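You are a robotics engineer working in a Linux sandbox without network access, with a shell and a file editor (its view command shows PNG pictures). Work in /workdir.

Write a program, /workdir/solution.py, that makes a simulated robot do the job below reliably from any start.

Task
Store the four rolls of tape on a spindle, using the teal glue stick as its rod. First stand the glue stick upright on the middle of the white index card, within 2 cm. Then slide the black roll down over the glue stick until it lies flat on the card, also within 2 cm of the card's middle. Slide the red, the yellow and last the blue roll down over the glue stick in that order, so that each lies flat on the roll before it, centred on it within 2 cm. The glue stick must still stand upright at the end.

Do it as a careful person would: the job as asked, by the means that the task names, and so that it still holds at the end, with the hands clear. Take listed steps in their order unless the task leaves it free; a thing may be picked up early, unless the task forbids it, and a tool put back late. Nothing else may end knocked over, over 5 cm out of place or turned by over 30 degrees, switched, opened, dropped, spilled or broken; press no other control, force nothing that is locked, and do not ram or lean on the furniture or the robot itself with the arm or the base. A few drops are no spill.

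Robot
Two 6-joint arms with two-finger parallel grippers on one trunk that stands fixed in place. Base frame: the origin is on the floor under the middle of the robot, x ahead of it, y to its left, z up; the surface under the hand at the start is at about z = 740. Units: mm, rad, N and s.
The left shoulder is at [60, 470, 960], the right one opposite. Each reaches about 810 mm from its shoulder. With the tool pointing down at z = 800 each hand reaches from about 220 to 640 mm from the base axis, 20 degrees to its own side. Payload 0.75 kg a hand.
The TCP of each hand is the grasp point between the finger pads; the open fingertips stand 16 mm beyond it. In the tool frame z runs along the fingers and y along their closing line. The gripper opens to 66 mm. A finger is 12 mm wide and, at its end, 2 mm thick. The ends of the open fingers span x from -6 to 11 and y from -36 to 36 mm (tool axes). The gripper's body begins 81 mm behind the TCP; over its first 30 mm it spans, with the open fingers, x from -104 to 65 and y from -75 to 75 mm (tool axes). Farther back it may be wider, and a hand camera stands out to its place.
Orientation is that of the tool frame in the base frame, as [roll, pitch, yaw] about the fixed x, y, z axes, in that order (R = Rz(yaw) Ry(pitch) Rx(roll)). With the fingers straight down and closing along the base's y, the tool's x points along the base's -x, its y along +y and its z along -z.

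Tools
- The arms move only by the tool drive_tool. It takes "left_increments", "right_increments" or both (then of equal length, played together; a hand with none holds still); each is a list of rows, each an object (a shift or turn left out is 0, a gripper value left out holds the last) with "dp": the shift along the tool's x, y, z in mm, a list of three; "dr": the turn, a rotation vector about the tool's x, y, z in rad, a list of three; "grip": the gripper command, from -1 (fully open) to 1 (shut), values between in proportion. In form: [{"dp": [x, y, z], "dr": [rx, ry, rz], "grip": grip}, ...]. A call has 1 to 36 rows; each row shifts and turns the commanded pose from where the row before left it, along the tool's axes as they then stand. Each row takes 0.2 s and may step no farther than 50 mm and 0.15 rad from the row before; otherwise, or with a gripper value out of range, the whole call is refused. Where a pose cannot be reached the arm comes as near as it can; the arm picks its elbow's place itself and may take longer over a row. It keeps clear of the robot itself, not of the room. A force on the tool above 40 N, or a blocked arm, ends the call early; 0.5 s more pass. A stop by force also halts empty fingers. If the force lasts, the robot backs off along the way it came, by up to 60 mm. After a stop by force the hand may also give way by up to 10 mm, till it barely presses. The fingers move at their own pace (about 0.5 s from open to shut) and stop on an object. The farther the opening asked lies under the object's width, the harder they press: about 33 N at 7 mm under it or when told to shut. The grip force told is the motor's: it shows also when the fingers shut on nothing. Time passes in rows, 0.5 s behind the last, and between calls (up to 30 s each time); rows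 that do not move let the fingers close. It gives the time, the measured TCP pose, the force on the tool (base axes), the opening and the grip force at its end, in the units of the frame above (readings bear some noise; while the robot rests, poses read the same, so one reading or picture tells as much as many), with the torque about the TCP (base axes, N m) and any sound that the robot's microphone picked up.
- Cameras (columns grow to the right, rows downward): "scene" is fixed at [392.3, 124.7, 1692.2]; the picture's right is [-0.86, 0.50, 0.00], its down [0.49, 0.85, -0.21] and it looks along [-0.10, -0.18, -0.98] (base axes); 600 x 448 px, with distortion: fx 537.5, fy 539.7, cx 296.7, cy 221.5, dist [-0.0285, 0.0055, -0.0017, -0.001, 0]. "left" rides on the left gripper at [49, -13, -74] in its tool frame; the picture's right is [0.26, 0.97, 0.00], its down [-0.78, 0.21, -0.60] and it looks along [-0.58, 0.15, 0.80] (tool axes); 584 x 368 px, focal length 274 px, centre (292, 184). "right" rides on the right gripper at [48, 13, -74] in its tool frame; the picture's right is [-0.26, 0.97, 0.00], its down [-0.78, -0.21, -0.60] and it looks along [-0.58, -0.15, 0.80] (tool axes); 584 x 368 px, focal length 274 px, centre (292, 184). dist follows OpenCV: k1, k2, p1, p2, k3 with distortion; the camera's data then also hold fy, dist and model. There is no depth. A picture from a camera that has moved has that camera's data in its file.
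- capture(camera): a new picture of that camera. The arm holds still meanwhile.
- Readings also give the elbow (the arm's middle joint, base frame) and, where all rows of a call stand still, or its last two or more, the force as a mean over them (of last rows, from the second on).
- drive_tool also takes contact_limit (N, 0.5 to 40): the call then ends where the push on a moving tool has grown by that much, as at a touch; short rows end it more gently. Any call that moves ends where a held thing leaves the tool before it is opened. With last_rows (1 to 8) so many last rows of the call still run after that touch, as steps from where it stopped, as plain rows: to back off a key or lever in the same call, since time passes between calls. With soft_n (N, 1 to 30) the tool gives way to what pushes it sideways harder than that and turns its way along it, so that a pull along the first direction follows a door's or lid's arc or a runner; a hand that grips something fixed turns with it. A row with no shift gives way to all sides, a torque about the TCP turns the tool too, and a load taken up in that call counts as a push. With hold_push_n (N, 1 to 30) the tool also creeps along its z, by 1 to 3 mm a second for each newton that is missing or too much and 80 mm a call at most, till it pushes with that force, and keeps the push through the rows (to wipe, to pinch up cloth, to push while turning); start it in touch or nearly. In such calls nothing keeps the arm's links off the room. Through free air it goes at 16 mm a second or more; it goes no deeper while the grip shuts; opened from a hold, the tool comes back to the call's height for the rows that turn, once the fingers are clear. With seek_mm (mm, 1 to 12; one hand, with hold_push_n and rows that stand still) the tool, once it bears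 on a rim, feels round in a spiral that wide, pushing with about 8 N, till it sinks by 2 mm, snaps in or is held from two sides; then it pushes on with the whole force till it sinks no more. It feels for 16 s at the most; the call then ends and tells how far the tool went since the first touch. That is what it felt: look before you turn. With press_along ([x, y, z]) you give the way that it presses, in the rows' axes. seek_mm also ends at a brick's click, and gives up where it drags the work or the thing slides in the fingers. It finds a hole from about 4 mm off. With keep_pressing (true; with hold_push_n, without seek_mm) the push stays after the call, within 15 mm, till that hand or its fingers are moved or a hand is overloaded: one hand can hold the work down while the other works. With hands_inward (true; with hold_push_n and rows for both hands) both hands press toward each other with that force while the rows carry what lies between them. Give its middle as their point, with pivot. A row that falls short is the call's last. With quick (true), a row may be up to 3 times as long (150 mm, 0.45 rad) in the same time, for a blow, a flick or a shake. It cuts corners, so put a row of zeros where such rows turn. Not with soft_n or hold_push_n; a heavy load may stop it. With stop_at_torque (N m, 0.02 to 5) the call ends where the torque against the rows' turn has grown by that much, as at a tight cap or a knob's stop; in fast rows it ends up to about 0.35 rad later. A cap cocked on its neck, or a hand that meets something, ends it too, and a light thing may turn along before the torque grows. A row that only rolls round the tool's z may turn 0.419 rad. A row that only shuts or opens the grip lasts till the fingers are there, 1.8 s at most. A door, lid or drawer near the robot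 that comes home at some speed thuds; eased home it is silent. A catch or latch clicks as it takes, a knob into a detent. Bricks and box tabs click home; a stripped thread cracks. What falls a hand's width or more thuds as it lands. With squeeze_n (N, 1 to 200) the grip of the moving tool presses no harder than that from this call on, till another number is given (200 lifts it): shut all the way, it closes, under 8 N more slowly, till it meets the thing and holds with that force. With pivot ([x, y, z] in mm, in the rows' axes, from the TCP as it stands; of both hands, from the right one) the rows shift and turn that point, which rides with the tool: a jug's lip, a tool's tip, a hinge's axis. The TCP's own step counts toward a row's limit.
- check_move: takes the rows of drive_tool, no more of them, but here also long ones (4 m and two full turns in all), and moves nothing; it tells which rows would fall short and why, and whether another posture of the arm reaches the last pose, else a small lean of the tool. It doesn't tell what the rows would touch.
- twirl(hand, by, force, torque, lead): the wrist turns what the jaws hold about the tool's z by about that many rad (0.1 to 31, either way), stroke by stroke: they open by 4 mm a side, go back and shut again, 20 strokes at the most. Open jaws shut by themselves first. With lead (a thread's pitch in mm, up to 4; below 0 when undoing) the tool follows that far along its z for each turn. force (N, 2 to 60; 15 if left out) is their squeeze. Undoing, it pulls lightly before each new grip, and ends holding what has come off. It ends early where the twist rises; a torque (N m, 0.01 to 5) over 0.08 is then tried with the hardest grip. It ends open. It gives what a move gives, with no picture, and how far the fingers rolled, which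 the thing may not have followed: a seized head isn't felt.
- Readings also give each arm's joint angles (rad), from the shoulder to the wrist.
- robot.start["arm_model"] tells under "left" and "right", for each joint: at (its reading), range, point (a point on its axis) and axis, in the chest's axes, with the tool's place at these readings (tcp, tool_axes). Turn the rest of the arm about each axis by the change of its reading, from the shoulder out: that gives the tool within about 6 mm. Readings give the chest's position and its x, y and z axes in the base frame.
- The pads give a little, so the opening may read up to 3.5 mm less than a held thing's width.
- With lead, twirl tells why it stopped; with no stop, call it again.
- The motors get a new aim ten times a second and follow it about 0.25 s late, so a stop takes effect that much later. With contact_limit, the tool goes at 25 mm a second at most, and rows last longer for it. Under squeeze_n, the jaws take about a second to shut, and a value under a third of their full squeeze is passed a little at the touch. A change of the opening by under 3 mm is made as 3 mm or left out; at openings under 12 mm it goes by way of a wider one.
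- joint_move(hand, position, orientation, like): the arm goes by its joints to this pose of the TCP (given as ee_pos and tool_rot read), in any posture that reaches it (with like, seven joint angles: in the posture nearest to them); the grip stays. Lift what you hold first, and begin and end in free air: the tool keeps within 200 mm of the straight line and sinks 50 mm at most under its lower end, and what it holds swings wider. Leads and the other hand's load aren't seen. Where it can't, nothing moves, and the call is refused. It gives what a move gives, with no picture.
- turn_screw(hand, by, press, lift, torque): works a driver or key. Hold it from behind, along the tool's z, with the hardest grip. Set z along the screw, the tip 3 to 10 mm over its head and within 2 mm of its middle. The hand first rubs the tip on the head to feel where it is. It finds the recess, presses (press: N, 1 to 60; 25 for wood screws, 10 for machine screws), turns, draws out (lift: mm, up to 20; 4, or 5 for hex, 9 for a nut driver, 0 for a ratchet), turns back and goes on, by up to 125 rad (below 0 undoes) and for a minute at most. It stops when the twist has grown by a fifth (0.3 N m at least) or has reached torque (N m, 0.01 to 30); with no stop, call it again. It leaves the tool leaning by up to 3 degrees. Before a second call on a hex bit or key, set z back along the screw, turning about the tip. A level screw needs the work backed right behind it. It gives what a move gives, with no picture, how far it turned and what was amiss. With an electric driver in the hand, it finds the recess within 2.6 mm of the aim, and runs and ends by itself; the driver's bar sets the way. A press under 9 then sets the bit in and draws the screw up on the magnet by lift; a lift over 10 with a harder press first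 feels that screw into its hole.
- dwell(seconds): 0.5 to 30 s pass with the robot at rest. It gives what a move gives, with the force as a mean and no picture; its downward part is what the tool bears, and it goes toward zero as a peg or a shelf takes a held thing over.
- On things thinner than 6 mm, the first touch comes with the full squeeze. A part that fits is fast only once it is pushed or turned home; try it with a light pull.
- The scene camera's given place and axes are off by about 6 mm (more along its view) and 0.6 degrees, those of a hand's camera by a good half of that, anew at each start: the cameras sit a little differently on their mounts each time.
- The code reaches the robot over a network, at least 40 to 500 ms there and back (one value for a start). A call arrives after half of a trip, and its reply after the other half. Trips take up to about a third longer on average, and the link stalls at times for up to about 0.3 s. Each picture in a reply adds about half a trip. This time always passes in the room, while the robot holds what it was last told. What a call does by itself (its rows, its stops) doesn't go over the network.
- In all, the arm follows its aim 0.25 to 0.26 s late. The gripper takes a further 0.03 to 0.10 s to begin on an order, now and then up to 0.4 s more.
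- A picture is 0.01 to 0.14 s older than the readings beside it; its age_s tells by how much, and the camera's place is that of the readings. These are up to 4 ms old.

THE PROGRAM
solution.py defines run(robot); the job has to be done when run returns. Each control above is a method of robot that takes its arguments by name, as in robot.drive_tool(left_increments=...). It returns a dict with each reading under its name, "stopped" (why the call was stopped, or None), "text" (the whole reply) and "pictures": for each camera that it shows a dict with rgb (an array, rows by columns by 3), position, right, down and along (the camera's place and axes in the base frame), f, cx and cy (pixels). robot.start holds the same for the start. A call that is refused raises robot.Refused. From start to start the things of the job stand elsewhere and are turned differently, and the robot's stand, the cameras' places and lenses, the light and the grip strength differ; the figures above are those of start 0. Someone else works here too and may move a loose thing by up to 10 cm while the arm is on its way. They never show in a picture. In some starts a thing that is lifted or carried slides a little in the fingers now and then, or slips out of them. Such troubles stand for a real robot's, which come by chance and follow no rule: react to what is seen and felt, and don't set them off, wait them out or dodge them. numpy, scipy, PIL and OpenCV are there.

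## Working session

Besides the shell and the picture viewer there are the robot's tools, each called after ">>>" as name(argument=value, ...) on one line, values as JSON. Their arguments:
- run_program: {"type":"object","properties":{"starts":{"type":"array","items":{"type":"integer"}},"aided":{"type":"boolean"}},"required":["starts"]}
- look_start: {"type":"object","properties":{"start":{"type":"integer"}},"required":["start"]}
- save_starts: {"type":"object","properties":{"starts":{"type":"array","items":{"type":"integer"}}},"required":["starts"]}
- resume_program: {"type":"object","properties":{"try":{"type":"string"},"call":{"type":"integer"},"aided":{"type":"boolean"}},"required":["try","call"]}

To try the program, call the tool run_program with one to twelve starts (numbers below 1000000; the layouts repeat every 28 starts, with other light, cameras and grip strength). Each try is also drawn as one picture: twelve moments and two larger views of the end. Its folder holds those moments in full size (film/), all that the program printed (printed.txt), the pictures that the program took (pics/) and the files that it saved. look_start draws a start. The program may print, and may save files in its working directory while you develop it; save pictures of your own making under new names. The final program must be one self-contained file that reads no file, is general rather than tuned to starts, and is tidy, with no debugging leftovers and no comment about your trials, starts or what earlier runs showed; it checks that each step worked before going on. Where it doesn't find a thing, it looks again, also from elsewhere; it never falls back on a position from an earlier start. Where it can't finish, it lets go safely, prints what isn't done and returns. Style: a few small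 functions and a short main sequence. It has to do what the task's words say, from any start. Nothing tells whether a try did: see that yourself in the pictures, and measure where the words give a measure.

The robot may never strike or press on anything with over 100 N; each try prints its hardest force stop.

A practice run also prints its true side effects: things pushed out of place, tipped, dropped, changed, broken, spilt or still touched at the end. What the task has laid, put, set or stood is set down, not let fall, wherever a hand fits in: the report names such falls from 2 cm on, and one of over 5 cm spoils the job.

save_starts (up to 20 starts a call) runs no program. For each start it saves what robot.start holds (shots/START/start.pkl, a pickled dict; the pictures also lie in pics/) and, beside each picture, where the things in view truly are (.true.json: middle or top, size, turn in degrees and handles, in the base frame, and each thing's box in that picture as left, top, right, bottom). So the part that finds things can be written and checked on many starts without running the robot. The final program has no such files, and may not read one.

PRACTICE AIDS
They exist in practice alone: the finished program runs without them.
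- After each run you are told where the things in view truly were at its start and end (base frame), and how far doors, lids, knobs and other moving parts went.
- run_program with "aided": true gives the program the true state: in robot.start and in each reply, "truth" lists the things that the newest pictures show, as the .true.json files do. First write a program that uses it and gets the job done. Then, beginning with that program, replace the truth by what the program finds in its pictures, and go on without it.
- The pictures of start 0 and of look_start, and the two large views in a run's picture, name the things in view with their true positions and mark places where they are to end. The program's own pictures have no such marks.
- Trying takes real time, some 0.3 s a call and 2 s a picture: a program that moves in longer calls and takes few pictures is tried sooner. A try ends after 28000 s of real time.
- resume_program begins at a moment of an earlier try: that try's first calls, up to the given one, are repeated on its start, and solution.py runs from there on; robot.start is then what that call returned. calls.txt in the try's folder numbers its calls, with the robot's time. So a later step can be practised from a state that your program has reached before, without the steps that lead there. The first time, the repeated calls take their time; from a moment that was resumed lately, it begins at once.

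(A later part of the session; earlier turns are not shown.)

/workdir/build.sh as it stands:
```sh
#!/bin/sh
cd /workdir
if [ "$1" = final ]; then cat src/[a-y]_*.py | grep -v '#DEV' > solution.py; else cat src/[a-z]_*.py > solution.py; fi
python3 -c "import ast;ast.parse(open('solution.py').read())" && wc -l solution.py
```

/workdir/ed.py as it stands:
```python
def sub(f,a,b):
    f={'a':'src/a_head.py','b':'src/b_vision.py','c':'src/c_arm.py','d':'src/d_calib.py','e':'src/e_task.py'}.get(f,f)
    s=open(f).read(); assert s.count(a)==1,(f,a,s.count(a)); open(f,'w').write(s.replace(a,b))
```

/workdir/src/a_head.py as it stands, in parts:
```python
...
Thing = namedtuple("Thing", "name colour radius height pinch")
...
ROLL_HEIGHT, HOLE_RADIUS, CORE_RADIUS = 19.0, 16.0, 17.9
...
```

```bash
cd /workdir && ls runs | tail -15; cat show.py mv.py rep.py ed.py lg.py sab_roll.py
```

```text
017_start29
017_start30
017_start32
018_start56
018_start57
018_start58
018_start59
018_start60
018_start61
018_start62
018_start64
018_start65
018_start66
018_start67
018_start68
import pickle,sys,numpy as np,glob
np.set_printoptions(precision=1,suppress=True,linewidth=250)
d=glob.glob('runs/*'+sys.argv[1])[0] if not sys.argv[1].startswith('runs') else sys.argv[1]
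skip=sys.argv[2].split(',') if len(sys.argv)>2 else []
lo,hi=(int(sys.argv[3]),int(sys.argv[4])) if len(sys.argv)>4 else (0,1e9)
n=0;pic=0;t=0
for k,v in pickle.load(open(d+'/log.pkl','rb')):
    o=None
    if k=='call':
        n=v['n']; t=v['t'] or t
        v['text']=[t for t in v['text'] if 'stops so far' not in t]
        if v['text']: o=str(v['text'])[:230]
        if v['truth'] and 'truth' not in skip: k='truth'; o=' '.join('%s%s t%s'%(x['name'][-4:],[int(c) for c in x['centre']],x.get('tilt')) for x in v['truth'] if x['name'] in('glue stick','insulating tape roll'))
    elif k in('look','scene'): pic+=1; o='#%d'%(pic-1)
    elif k=='move': o=f"{v['side'][0]} {v['tool'][:3,3]} err {v['goal'][:3,3]-v['tool'][:3,3]} F {v['push']} w {v['opening']} t {t}"
    elif k=='grip': o=f"{v['tool'][:3,3]} F {v['push']} w {v['opening']} t {t}"
    elif k=='check': o=v['text'][:130] if 'short' in v['text'] else None
    else: o=f'#{pic-1} '+' '.join(f"{a} {round(float(b),2) if isinstance(b,float) else b}" for a,b in v.items())
    if o and k not in skip and lo<=n<=hi: print(n,k,' '.join(o.split()))
import pickle,sys,cv2,numpy as np,glob
cols,sc=int(sys.argv[1]),float(sys.argv[2]); ims=[]
for a in sys.argv[3:]:
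    if 'start' in a:
        d=glob.glob('runs/*'+a)[0]; name=a; P=[v['picture']['rgb'] for k,v in pickle.load(open(d+'/log.pkl','rb')) if k in('look','scene')]; continue
    for i in (range(*map(int,a.split(':'))) if ':' in a else [int(a)]):
        if i>=len(P): break
        im=cv2.resize(np.ascontiguousarray(P[i][...,::-1]),None,fx=sc*368/P[i].shape[0],fy=sc*368/P[i].shape[0],interpolation=cv2.INTER_AREA if sc<1 else cv2.INTER_CUBIC)
        cv2.putText(im,name.replace('start','')+' #'+str(i%len(P)),(3,14),0,.5,(0,255,0),1); ims.append(im)
h=max(i.shape[0] for i in ims); w=max(i.shape[1] for i in ims)
W=np.zeros((h*-(-len(ims)//cols),w*cols,3),np.uint8)
for k,i in enumerate(ims): W[k//cols*h:k//cols*h+i.shape[0],k%cols*w:k%cols*w+i.shape[1]]=i
cv2.imwrite('pics/h.png',W)
"""compact per-run report"""
from lg import *
import sys
for d in sorted(sum([glob.glob(f'runs/{a}*') for a in sys.argv[1:]],[])):
    try: L=pickle.load(open(d+'/log.pkl','rb'))
    except Exception: continue
    o=[];n=-1;held=None;F=0;sh=[];cal=[];c=0;tool=None
    for k,v in L:
        if k in('look','scene'): n+=1
        if k=='call':
            c=v['n']
            v['text']=[t for t in v['text'] if 'stops so far' not in t]
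            if v['text']: o.append('<%d %s>'%(c,v['text'][0][-90:][:60]))
        if k=='move': F=max(F,v['push']); tool=v['tool']
        if k=='calib': cal.append('%d/%.1f'%(v['n'],v['err'][2]))
        if k=='plan': o.append('| %s %s t%d c%d'%(v['thing'].split()[0],v['side'][0],v['tilt'],v['clear'])); held=None
        if k=='held':
            h=np.r_[v['at'],v['axis']]
            if held is not None and (norm((h-held)[:3])>1.6 or norm((h-held)[3:])>2.5): o.append('slide#%d z%d %s'%(n,tool[2,3]-740,(h-held).round(0).astype(int)))
            held=h
        if k=='sight' and v['n']<2: o.append('1sight')
        if k=='entry': o.append('e%.1f'%norm(v['off']))
        if k=='setback': o.append('!!c%d#%d z%d %s'%(c,n,tool[2,3]-740,v['text']))
    print(d[5:],'cal',*cal,'Fmax',F,'pics',n,' '.join(' '.join(o).split()))
def sub(f,a,b):
    f={'a':'src/a_head.py','b':'src/b_vision.py','c':'src/c_arm.py','d':'src/d_calib.py','e':'src/e_task.py'}.get(f,f)
    s=open(f).read(); assert s.count(a)==1,(f,a,s.count(a)); open(f,'w').write(s.replace(a,b))
import pickle,glob,functools
from solution import *
np.set_printoptions(precision=1,suppress=True,linewidth=200)
@functools.cache
def load(r): return pickle.load(open(glob.glob(f'runs/*{r}')[0]+'/log.pkl','rb'))
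def pic(r,i): return [v for k,v in load(r) if k in('look','scene')][i]
def vw(r,i):
    v=pic(r,i); return View(v['picture'],v['tool']@v['mount'] if 'tool' in v else None)
def crop(view,c,h,sc,im=None):
    im=view.picture['rgb'][...,::-1] if im is None else cv2.cvtColor(np.clip(im,0,255).astype(np.uint8),cv2.COLOR_GRAY2BGR)
    M=np.array([[sc,0,(h-c[0])*sc],[0,sc,(h-c[1])*sc]],float)
    return cv2.warpAffine(np.ascontiguousarray(im),M,(int(2*h*sc),int(2*h*sc)),flags=cv2.INTER_NEAREST),M
def dots(im,M,px,col):
    for p in px: cv2.circle(im,tuple(np.round(M@[*p,1]).astype(int)),1,col,-1)

# drops a roll once per level at a random moment near the stick
_thread = thread
_done = []
def thread(arm, tool, stick):
    if arm.load not in _done:
        _done.append(arm.load)
        rng = np.random.default_rng(int(abs(arm.robot.start['left_ee_pos'][0]) * 10) + len(_done))
        a, r = rng.uniform(0, 6.28), rng.choice([0, 50, 70, 90])
        if r == 0:
            arm.settle(holding(tool, arm.held, moved(stick, (STICK.height + 28) * Z)), 15, 3)
            arm.settle(holding(tool, arm.held, moved(stick, (STICK.height + 6) * Z)), 5)
        else:
            spot = moved(stick, r * np.array([np.cos(a), np.sin(a), 0]))
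            carry(arm, tool, spot, 140)
        arm.release(); arm.rise()
        raise Setback('sabotage %d' % r)
    return _thread(arm, tool, stick)
```

```bash
cd /workdir && python3 rep.py 018 015; python3 show.py 018_start58 check,truth 135 175 | cut -c1-200; ls runs/018_start58; cat runs/018_start58/printed.txt
```

```text
015_start13 cal 6/0.6 6/0.6 Fmax 7.5 pics 70 | glue l t5 c25 | black r t0 c32 e1.6 | red r t0 c40 e0.8 | yellow r t0 c79 e0.6 | blue l t5 c44 | blue l t5 c35 e0.8
015_start14 cal 6/1.4 6/0.5 Fmax 5.9 pics 69 | glue l t5 c27 | black r t5 c37 e1.0 | red r t5 c60 e1.1 | yellow r t5 c100 e0.6 | blue l t5 c38 e1.4
015_start15 cal 6/0.6 6/0.6 Fmax 3.4 pics 68 | glue l t5 c28 <58 heard: pop> | black r t0 c55 slide#27 z160 [0 0 3 0 0] e0.6 slide#32 z32 [-1 0 6 2 1] | red r t0 c100 e1.3 | yellow r t0 c39 slide#52 z161 [0 0 4 1 0] e0.8 | blue l t5 c69 e1.1
015_start16 cal 5/0.7 6/0.6 Fmax 9.1 pics 79 | glue l t0 c22 | black r t11 c52 | black l t0 c39 <90 w 11 (left hand): the held thing left the tool; the commande> !!c90#27 z77 the left arm was stopped on its way | black l t0 c34 e0.6 | red r t11 c84 <160 11 (right hand): the held thing left the tool; the commande> !!c160#44 z93 the right arm was stopped on its way | red r t11 c76 e0.9 | yellow r t11 c100 e1.6 | blue l t11 c23 e0.7
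015_start17 cal 6/0.6 6/0.6 Fmax 5.0 pics 68 | glue l t0 c22 <60 heard: pop> <63 heard: snap> | black r t5 c66 e0.5 | red r t5 c81 e1.3 | yellow r t5 c89 e1.0 | blue l t-5 c20 e0.3
015_start35 cal 5/0.6 6/0.6 Fmax 4.7 pics 72 | glue l t0 c22 <55 heard: pop> <63 heard: snap> | black r t11 c56 slide#28 z123 [ 1 0 5 -2 0] e0.7 | red r t11 c100 <124 w 9 (right hand): the held thing left the tool; the commande> !!c124#37 z70 the right arm was stopped on its way | red r t11 c100 e0.5 | yellow l t5 c54 e0.4 | blue l t0 c53 e1.3 slide#70 z88 [-2 0 0 5 0]
018_start56 cal 6/0.6 6/0.6 Fmax 4.7 pics 75 | glue l t11 c19 | black r t0 c56 e0.6 | red r t0 c100 e1.0 | yellow r t0 c74 e0.6 | blue l t0 c27 e0.3
018_start57 cal 6/0.7 6/1.0 Fmax 6.2 pics 78 | glue l t17 c23 | black r t0 c80 !!c81#27 z64 the black roll is no longer where it was | black r t0 c46 e1.4 | red r t0 c55 e0.5 | yellow r t0 c100 e0.4 | blue l t5 c23 e0.7
018_start58 cal 6/0.5 6/0.4 Fmax 7.8 pics 138 | glue l t17 c24 slide#21 z93 [-1 0 4 -1 1] | black r t0 c44 <91 w 8 (right hand): the held thing left the tool; the commande> !!c91#29 z56 the right arm was stopped on its way | black r t0 c44 e0.6 | red r t0 c81 slide#48 z161 [ 0 0 5 -2 0] <156 12 (right hand): the held thing left the tool; the commande> !!c156#48 z165 the right arm was stopped on its way !!c208#67 z271 the red roll is not to be seen !!c259#86 z269 the red roll is not to be seen !!c310#105 z268 the red roll is not to be seen !!c353#121 z228 the red roll is out of reach !!c397#137 z228 the red roll is out of reach
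018_start59 cal 6/0.6 6/0.5 Fmax 5.6 pics 83 | glue r t17 c24 slide#21 z96 [-1 -1 2 -1 0] !!c68#22 z65 the glue stick sits badly in the fingers | glue l t11 c19 | black r t0 c31 e0.5 | red r t0 c39 e1.1 | yellow r t0 c36 e1.4 | blue l t11 c24 e1.0
018_start60 cal 6/0.6 6/0.5 Fmax 4.4 pics 75 | glue l t11 c18 | black r t11 c51 e1.1 | red r t11 c83 e1.1 | yellow r t11 c100 e1.0 | blue l t-11 c22 e1.5
018_start61 cal 6/0.7 6/0.8 Fmax 6.4 pics 78 | glue l t11 c19 slide#21 z94 [-1 0 5 -1 1] | black r t17 c44 e0.6 | red r t0 c53 !!c126#40 z63 the red roll is no longer where it was | red r t0 c22 e0.0 | yellow r t0 c51 slide#61 z123 [ 0 0 8 -1 0] e0.6 | blue l t0 c30 e0.3 slide#75 z89 [-2 0 -1 5 1] slide#76 z82 [ 2 0 1 -5 -1]
018_start62 cal 4/0.5 6/0.7 Fmax 3.5 pics 75 | glue l t11 c19 slide#19 z95 [ 0 0 -5 2 -1] slide#20 z59 [ 0 1 4 -2 0] | black l t11 c62 | black r t17 c40 e1.2 | red r t17 c100 e0.6 | yellow r t25 c100 e0.6 | blue l t0 c25 e0.7
018_start64 cal 6/0.7 6/0.7 Fmax 4.5 pics 75 | glue l t11 c17 slide#21 z89 [-1 1 6 -2 1] | black r t5 c95 e0.5 | red r t5 c100 e0.8 | yellow r t5 c100 e1.0 | blue l t-5 c24 e0.1
018_start65 cal 6/0.8 5/0.5 Fmax 5.1 pics 77 | glue l t17 c24 slide#21 z60 [ 1 1 -2 0 -1] | black r t0 c20 e1.5 | red r t0 c95 1sight e2.2 | yellow r t0 c34 e0.1 | blue r t0 c70 !!c204#64 z62 the blue roll is no longer where it was | blue r t0 c35 e0.4
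018_start66 cal 6/0.7 5/1.5 Fmax 6.0 pics 77 | glue l t17 c24 slide#20 z98 [ 0 -1 -2 1 1] | black r t0 c23 1sight e0.4 | red r t0 c100 1sight e1.1 | yellow r t0 c59 1sight e1.2 | blue r t5 c62 !!c200#64 z61 the blue roll is no longer where it was | blue r t0 c100 1sight e1.7
018_start67 cal 6/0.7 6/0.5 Fmax 3.3 pics 77 | glue l t11 c19 | black r t0 c53 e0.7 | red r t0 c37 e0.5 | yellow r t0 c47 | yellow r t0 c100 e1.1 | blue l t0 c51 e1.2
018_start68 cal 6/0.7 6/0.5 Fmax 4.9 pics 75 | glue l t11 c19 | black l t11 c53 e0.8 | red r t0 c68 e1.2 | yellow r t0 c100 e1.1 | blue l t0 c52 e0.8
135 move r [ 328.8 -486.5 1010.6] err [ 1.3 -2.5 -0.4] F -1.9 w 66.0 t 314.6
136 scene #43
136 stick #43 at [283.6 -64.7 740. ] score 0.97 share 1.0
136 roll #43 c yellow at [ 291. -249. 740.] score 0.97
136 roll #43 c red at [ 430. -348. 740.] score 0.98
136 roll #43 c blue at [290. 177. 740.] score 0.99
136 card #43 at [283.7 -65.3 740. ] score 0.8270866274833679 share 1.0
138 plan #43 thing red roll side right cost 0.42 tilt 0.0 checks 2 clear 81.45 q0 [ 0.3 0.5 1.9 -0.1 0.7 0.1] q1 [ 1.1 0.7 1.6 -0.1 0.9 0. ]
139 move r [ 403.7 -352.3 882.1] err [-0.2 -2.8 -2.1] F -1.9 w 66.0 t 321.6
140 look #44
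140 roll #44 c red at [ 434.4 -342.5 741.4] axis [-0.6 0.1] score 0.97 share 1.0
141 move r [ 430. -341.8 806.3] err [-0.9 -1.9 0.1] F -0.2 w 66.0 t 325.7
142 look #45
142 roll #45 c red at [ 434.2 -342.6 741.6] axis [-0.2 0.1] score 0.93 share 1.0
143 move r [ 436.8 -340. 781.9] err [-0.3 -1.9 -0.3] F -0.9 w 66.0 t 328.6
144 move r [ 436.5 -340.5 782.2] err [ 0.1 -1.4 -0.3] F -1.9 w 66.0 t 330.5
145 move r [ 436. -341.4 782.7] err [ 0.6 -0.5 -0.5] F -1.4 w 66.0 t 332.4
146 move r [ 437.2 -341.9 782.8] err [-0.6 -0. -0.1] F -2.0 w 66.0 t 334.2
147 move r [ 436.5 -342. 782.8] err [0.1 0.1 0. ] F -2.3 w 66.0 t 336.1
148 look #46
148 roll #46 c red at [ 434.2 -342.6 741.6] axis [ 0.1 -0. ] score 0.91 share 1.0
149 move r [ 436.7 -340.9 764. ] err [-0.1 -1.1 0.1] F 0.8 w 66.0 t 339.9
150 move r [ 435.9 -341.6 764.3] err [ 0.7 -0.3 -0.3] F -1.5 w 66.0 t 341.8
151 grip [ 436.1 -342.1 764.3] F -0.8 w 60.9 t 343.6
152 look #47
152 roll #47 c red at [ 434.3 -342.6 741.6] axis [ 0. -0.1] score 0.89 share 1.0
152 held #47 at [ 1.7 -0. 22.6] axis [0.3 0. ]
153 move r [ 436.1 -343. 888.5] err [0. 0.9 1.5] F -4.3 w 60.9 t 349.0
154 move r [ 351.5 -102.6 901.4] err [-2. 2. 1.2] F 2.6 w 59.8 t 354.1
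155 look #48
155 roll #48 c red at [ 350.9 -104.2 873.5] axis [0.8 2. ] score 0.4 share 1.0
155 held #48 at [ 1.4 0.1 27.9] axis [-1.4 -0.4]
155 stick #48 at [283.1 -61.1 740. ] score 0.96 share 0.9
156 call ['stopped in row 12 (right hand): the held thing left the tool; the commanded pose is now the measured one']
156 move r [221.2 -28.1 905.9] err [-2.4 1.6 2. ] F -1.4 w 0.0 t 358.0
156 setback #48 text the right arm was stopped on its way
157 grip [221.4 -28.1 905.9] F -2.0 w 66.0 t 359.4
158 grip [ 329.2 488.1 1010.1] F 0.6 w 66.0 t 360.5
159 move r [ 329. -488.7 1006.2] err [ 1.1 -0.3 4. ] F -2.7 w 66.0 t 368.0
160 scene #49
160 stick #49 at [283.7 -64.6 740. ] score 0.96 share 0.97
160 roll #49 c yellow at [ 291. -249. 740.] score 0.97
160 roll #49 c red at [521. 226. 740.] score 0.13
160 roll #49 c blue at [290. 177. 740.] score 0.99
160 card #49 at [284.2 -65.5 740. ] score 0.8111262321472168 share 0.88
162 move r [ 249. -124.6 963.3] err [ 0.9 -1.3 -3.3] F -1.8 w 66.0 t 376.2
163 look #50
163 roll #50 c red at [280.8 -59.2 765.5] axis [-3.9 -5.1] score 0.0 share 0.32
163 stick #50 at [283.4 -62.9 740. ] score 0.98 share 0.93
165 move r [228.9 -72.1 887.7] err [ 0.5 -1.7 -2.7] F -1.2 w 66.0 t 382.2
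166 look #51
166 roll #51 c red at [282.9 -65.9 750.3] axis [5.7 3.4] score 0.0 share 0.25
166 stick #51 at [283.4 -63.5 740. ] score 0.97 share 0.85
168 move r [ 303.7 -114.3 885.9] err [ 1.2 -1.1 -0.9] F -0.7 w 66.0 t 390.8
169 move r [ 304.3 -114.5 886. ] err [ 0.6 -0.9 -1. ] F -1.0 w 66.0 t 392.5
170 look #52
170 roll #52 c red at [283.1 -63.6 741. ] axis [0.2 0.6] score 0.02 share 0.68
170 stick #52 at [283.3 -62.1 740. ] score 0.88 share 0.75
171 move r [ 330.3 -489.1 1006. ] err [-0.2 0.1 4.2] F -3.2 w 66.0 t 400.6
172 scene #53
172 stick #53 at [283.6 -64.5 740. ] score 0.96 share 0.94
172 roll #53 c yellow at [ 291. -249. 740.] score 0.97
172 roll #53 c red at [514. 226. 740.] score 0.12
172 roll #53 c blue at [290. 178. 740.] score 0.99
172 card #53 at [284.2 -65.5 740. ] score 0.8121007680892944 share 0.88
173 move r [340.4 -89.9 973.7] err [-0.4 -0.1 -3.7] F 1.1 w 66.0 t 408.9
174 look #54
174 roll #54 c red at [640. 225. 740.] score 0.43
175 move r [339.3 -89.6 972.7] err [ 0.7 -0.4 -2.7] F -2.4 w 66.0 t 417.2
calls.txt
film
film.png
log.pkl
pics
printed.txt
solution.py
setback: the right arm was stopped on its way
setback: the right arm was stopped on its way
setback: the red roll is not to be seen
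setback: the red roll is not to be seen
setback: the red roll is not to be seen
setback: the red roll is out of reach
setback: the red roll is out of reach
Stopped, as the red roll is out of reach. Not done: slide the red roll on; slide the yellow roll on; slide the blue roll on
```

```bash
cd /workdir && python3 show.py 018_start59 check,truth 55 72 | cut -c1-170; python3 mv.py 3 0.8 018_start59 20 21 22 018_start66 29 30 31; python3 show.py 018_start66 check,truth,move 80 105 | cut -c1-170
```

```text
55 look #17
55 stick #17 at [379. 53.9 740. ] score 0.93 share 0.79
56 move r [370.1 40.2 878.4] err [1.3 0.5 1.5] F -2.1 w 65.9 t 137.0
57 look #18
57 stick #18 at [378.6 53.6 740. ] score 0.93 share 0.79
58 move r [378.7 53.1 858.7] err [-0.4 0. -0.4] F -1.3 w 65.9 t 140.3
59 look #19
59 stick #19 at [378.6 53.6 740. ] score 0.89 share 0.72
60 move r [379.4 53.4 791. ] err [-1.1 -0.4 0.3] F 1.5 w 65.9 t 144.0
61 move r [379.1 52.5 790.5] err [-0.7 0.6 0.2] F -0.2 w 65.9 t 145.9
62 grip [379.7 52.6 790.5] F 1.6 w 23.5 t 147.3
63 look #20
63 heldstick #20 share 0.64
63 held #20 at [13.7 0.1 49.5] axis [-17. -0.3]
64 move r [379.2 50.5 823.3] err [ 0.5 2.1 13.1] F -4.2 w 23.5 t 150.7
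65 move r [262.5 -96.5 836. ] err [-0.7 2.4 0.3] F -3.1 w 23.5 t 156.7
66 look #21
66 heldstick #21 share 0.4
66 held #21 at [13.2 -1. 51.7] axis [-17.7 0.2]
67 move r [261.7 -95.7 805.3] err [-1.3 0.2 -3.1] F 0.8 w 23.5 t 160.6
68 look #22
68 heldstick #22 share 0.27
68 setback #22 text the glue stick sits badly in the fingers
69 look #23
69 heldstick #23 share 0.33
69 held #23 at [13.3 -0.7 51.7] axis [-17.9 0. ]
70 move r [258.2 -96.8 896.4] err [3.5 1.1 3.6] F -4.9 w 23.5 t 168.2
71 move r [374.3 52.5 898.6] err [ 1.9 -1.6 -2.3] F 0.5 w 23.5 t 174.2
72 move r [376.4 48.9 814.1] err [-0.1 2. -0.8] F 1.8 w 23.5 t 178.8
80 look #26
80 roll #26 c black at [ 436.9 -133.5 738.9] axis [0.3 0.2] score 0.92 share 1.0
82 look #27
82 roll #27 c black at [ 437. -133.5 738.8] axis [0.3 0.3] score 0.94 share 1.0
84 grip [ 439.5 -131.7 760.7] F 0.8 w 61.2 t 206.9
85 look #28
85 roll #28 c black at [ 438. -134.2 739. ] axis [0.1 0.3] score 0.92 share 1.0
85 held #28 at [ 2.7 -0. 21.8] axis [0.2 0.2]
88 look #29
88 roll #29 c black at [457. -64.8 879.1] axis [0.1 0.3] score 0.78 share 0.92
88 held #29 at [ 2.7 -0. 21.8] axis [0.2 0.1]
88 stick #29 at [405.1 -57.7 740. ] score 0.06 share 0.24
90 look #30
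90 roll #30 c black at [334.7 -36.6 874.4] axis [-0.2 0.6] score 0.87 share 0.97
90 held #30 at [ 2.7 -0. 21.7] axis [0. 0.2]
90 stick #30 at [408.9 -34.8 740. ] score 0.99 share 0.81
90 sight #30 n 1 at [408.9 -34.8 740. ]
98 look #31
98 roll #31 c black at [409.2 -34.6 844.6] axis [-0.2 -0.1] score 0.9 share 0.97
98 held #31 at [ 2.7 -0.1 21.8] axis [0.1 0.2]
100 look #32
100 roll #32 c black at [409.6 -34.7 815.4] axis [-0.1 0. ] score 0.81 share 0.95
100 held #32 at [ 2.6 -0.1 21.9] axis [0.2 0.2]
100 stick #32 at [409.2 -34.8 740. ] score 0.97 share 1.0
100 entry #32 off [-0.4 -0. ]
102 look #33
102 roll #33 c black at [408.9 -35.7 780.1] axis [ 0. -0.6] score 0.36 share 0.61
102 held #33 at [ 2.4 -0.1 21.9] axis [0.8 0.2]
104 look #34
104 roll #34 c black at [410.4 -35.4 750.5] axis [0. 0.2] score 0.26 share 0.67
104 held #34 at [ 2.5 -0.1 21.8] axis [0.7 0.2]
```

View /workdir/pics/h.png

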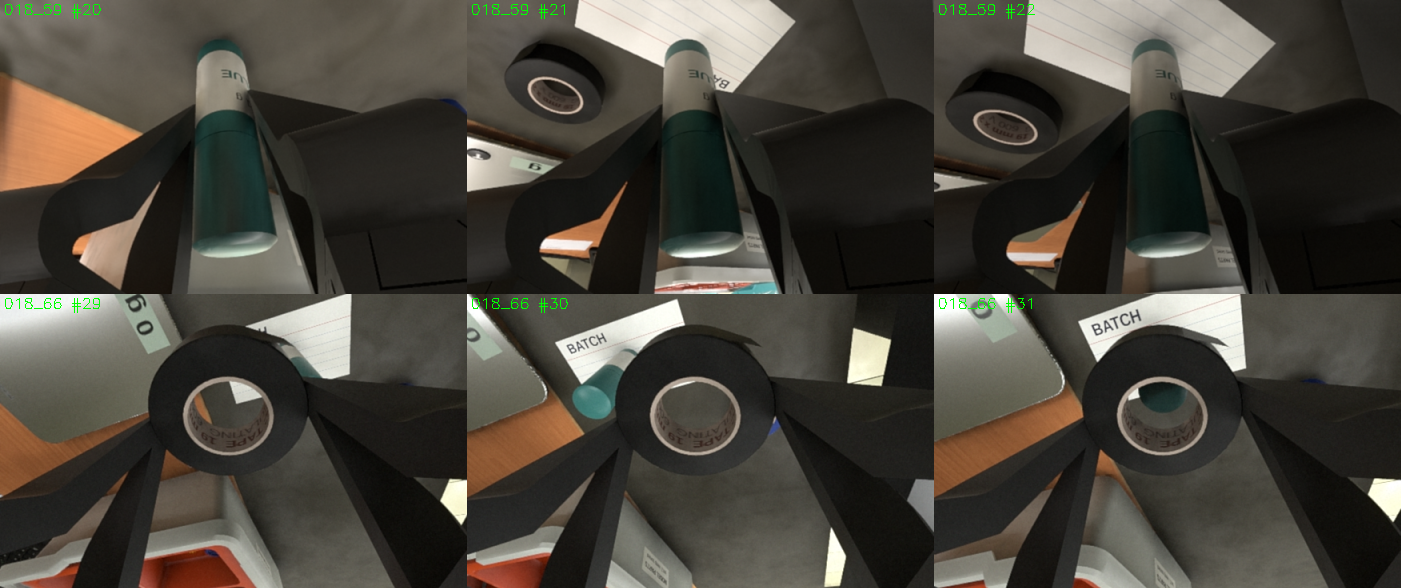

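```bash
cd /workdir && python3 - <<'E'
from ed import sub
sub('a','''ROLLS = [Thing(f"{colour} roll", colour, radius, ROLL_HEIGHT, 12.5) for colour, radius
         in [("black", 31.5), ("red", 31.5), ("yellow", 28.0), ("blue", 27.0)]]
''','''ROLLS = [Thing("black roll", "black", 31.5, ROLL_HEIGHT, 11.0),
         Thing("red roll", "red", 31.5, ROLL_HEIGHT, 10.0),
         Thing("yellow roll", "yellow", 28.0, ROLL_HEIGHT, 10.0),
         Thing("blue roll", "blue", 27.0, ROLL_HEIGHT, 10.0)]
''')
sub('e','seen = seen if share > 0.3 else None','seen = seen if share > 0.18 else None')
sub('e','for side in (-75, 75)]','for side in (-78, 78)]')
E
./build.sh
```

```text
1063 solution.py
```

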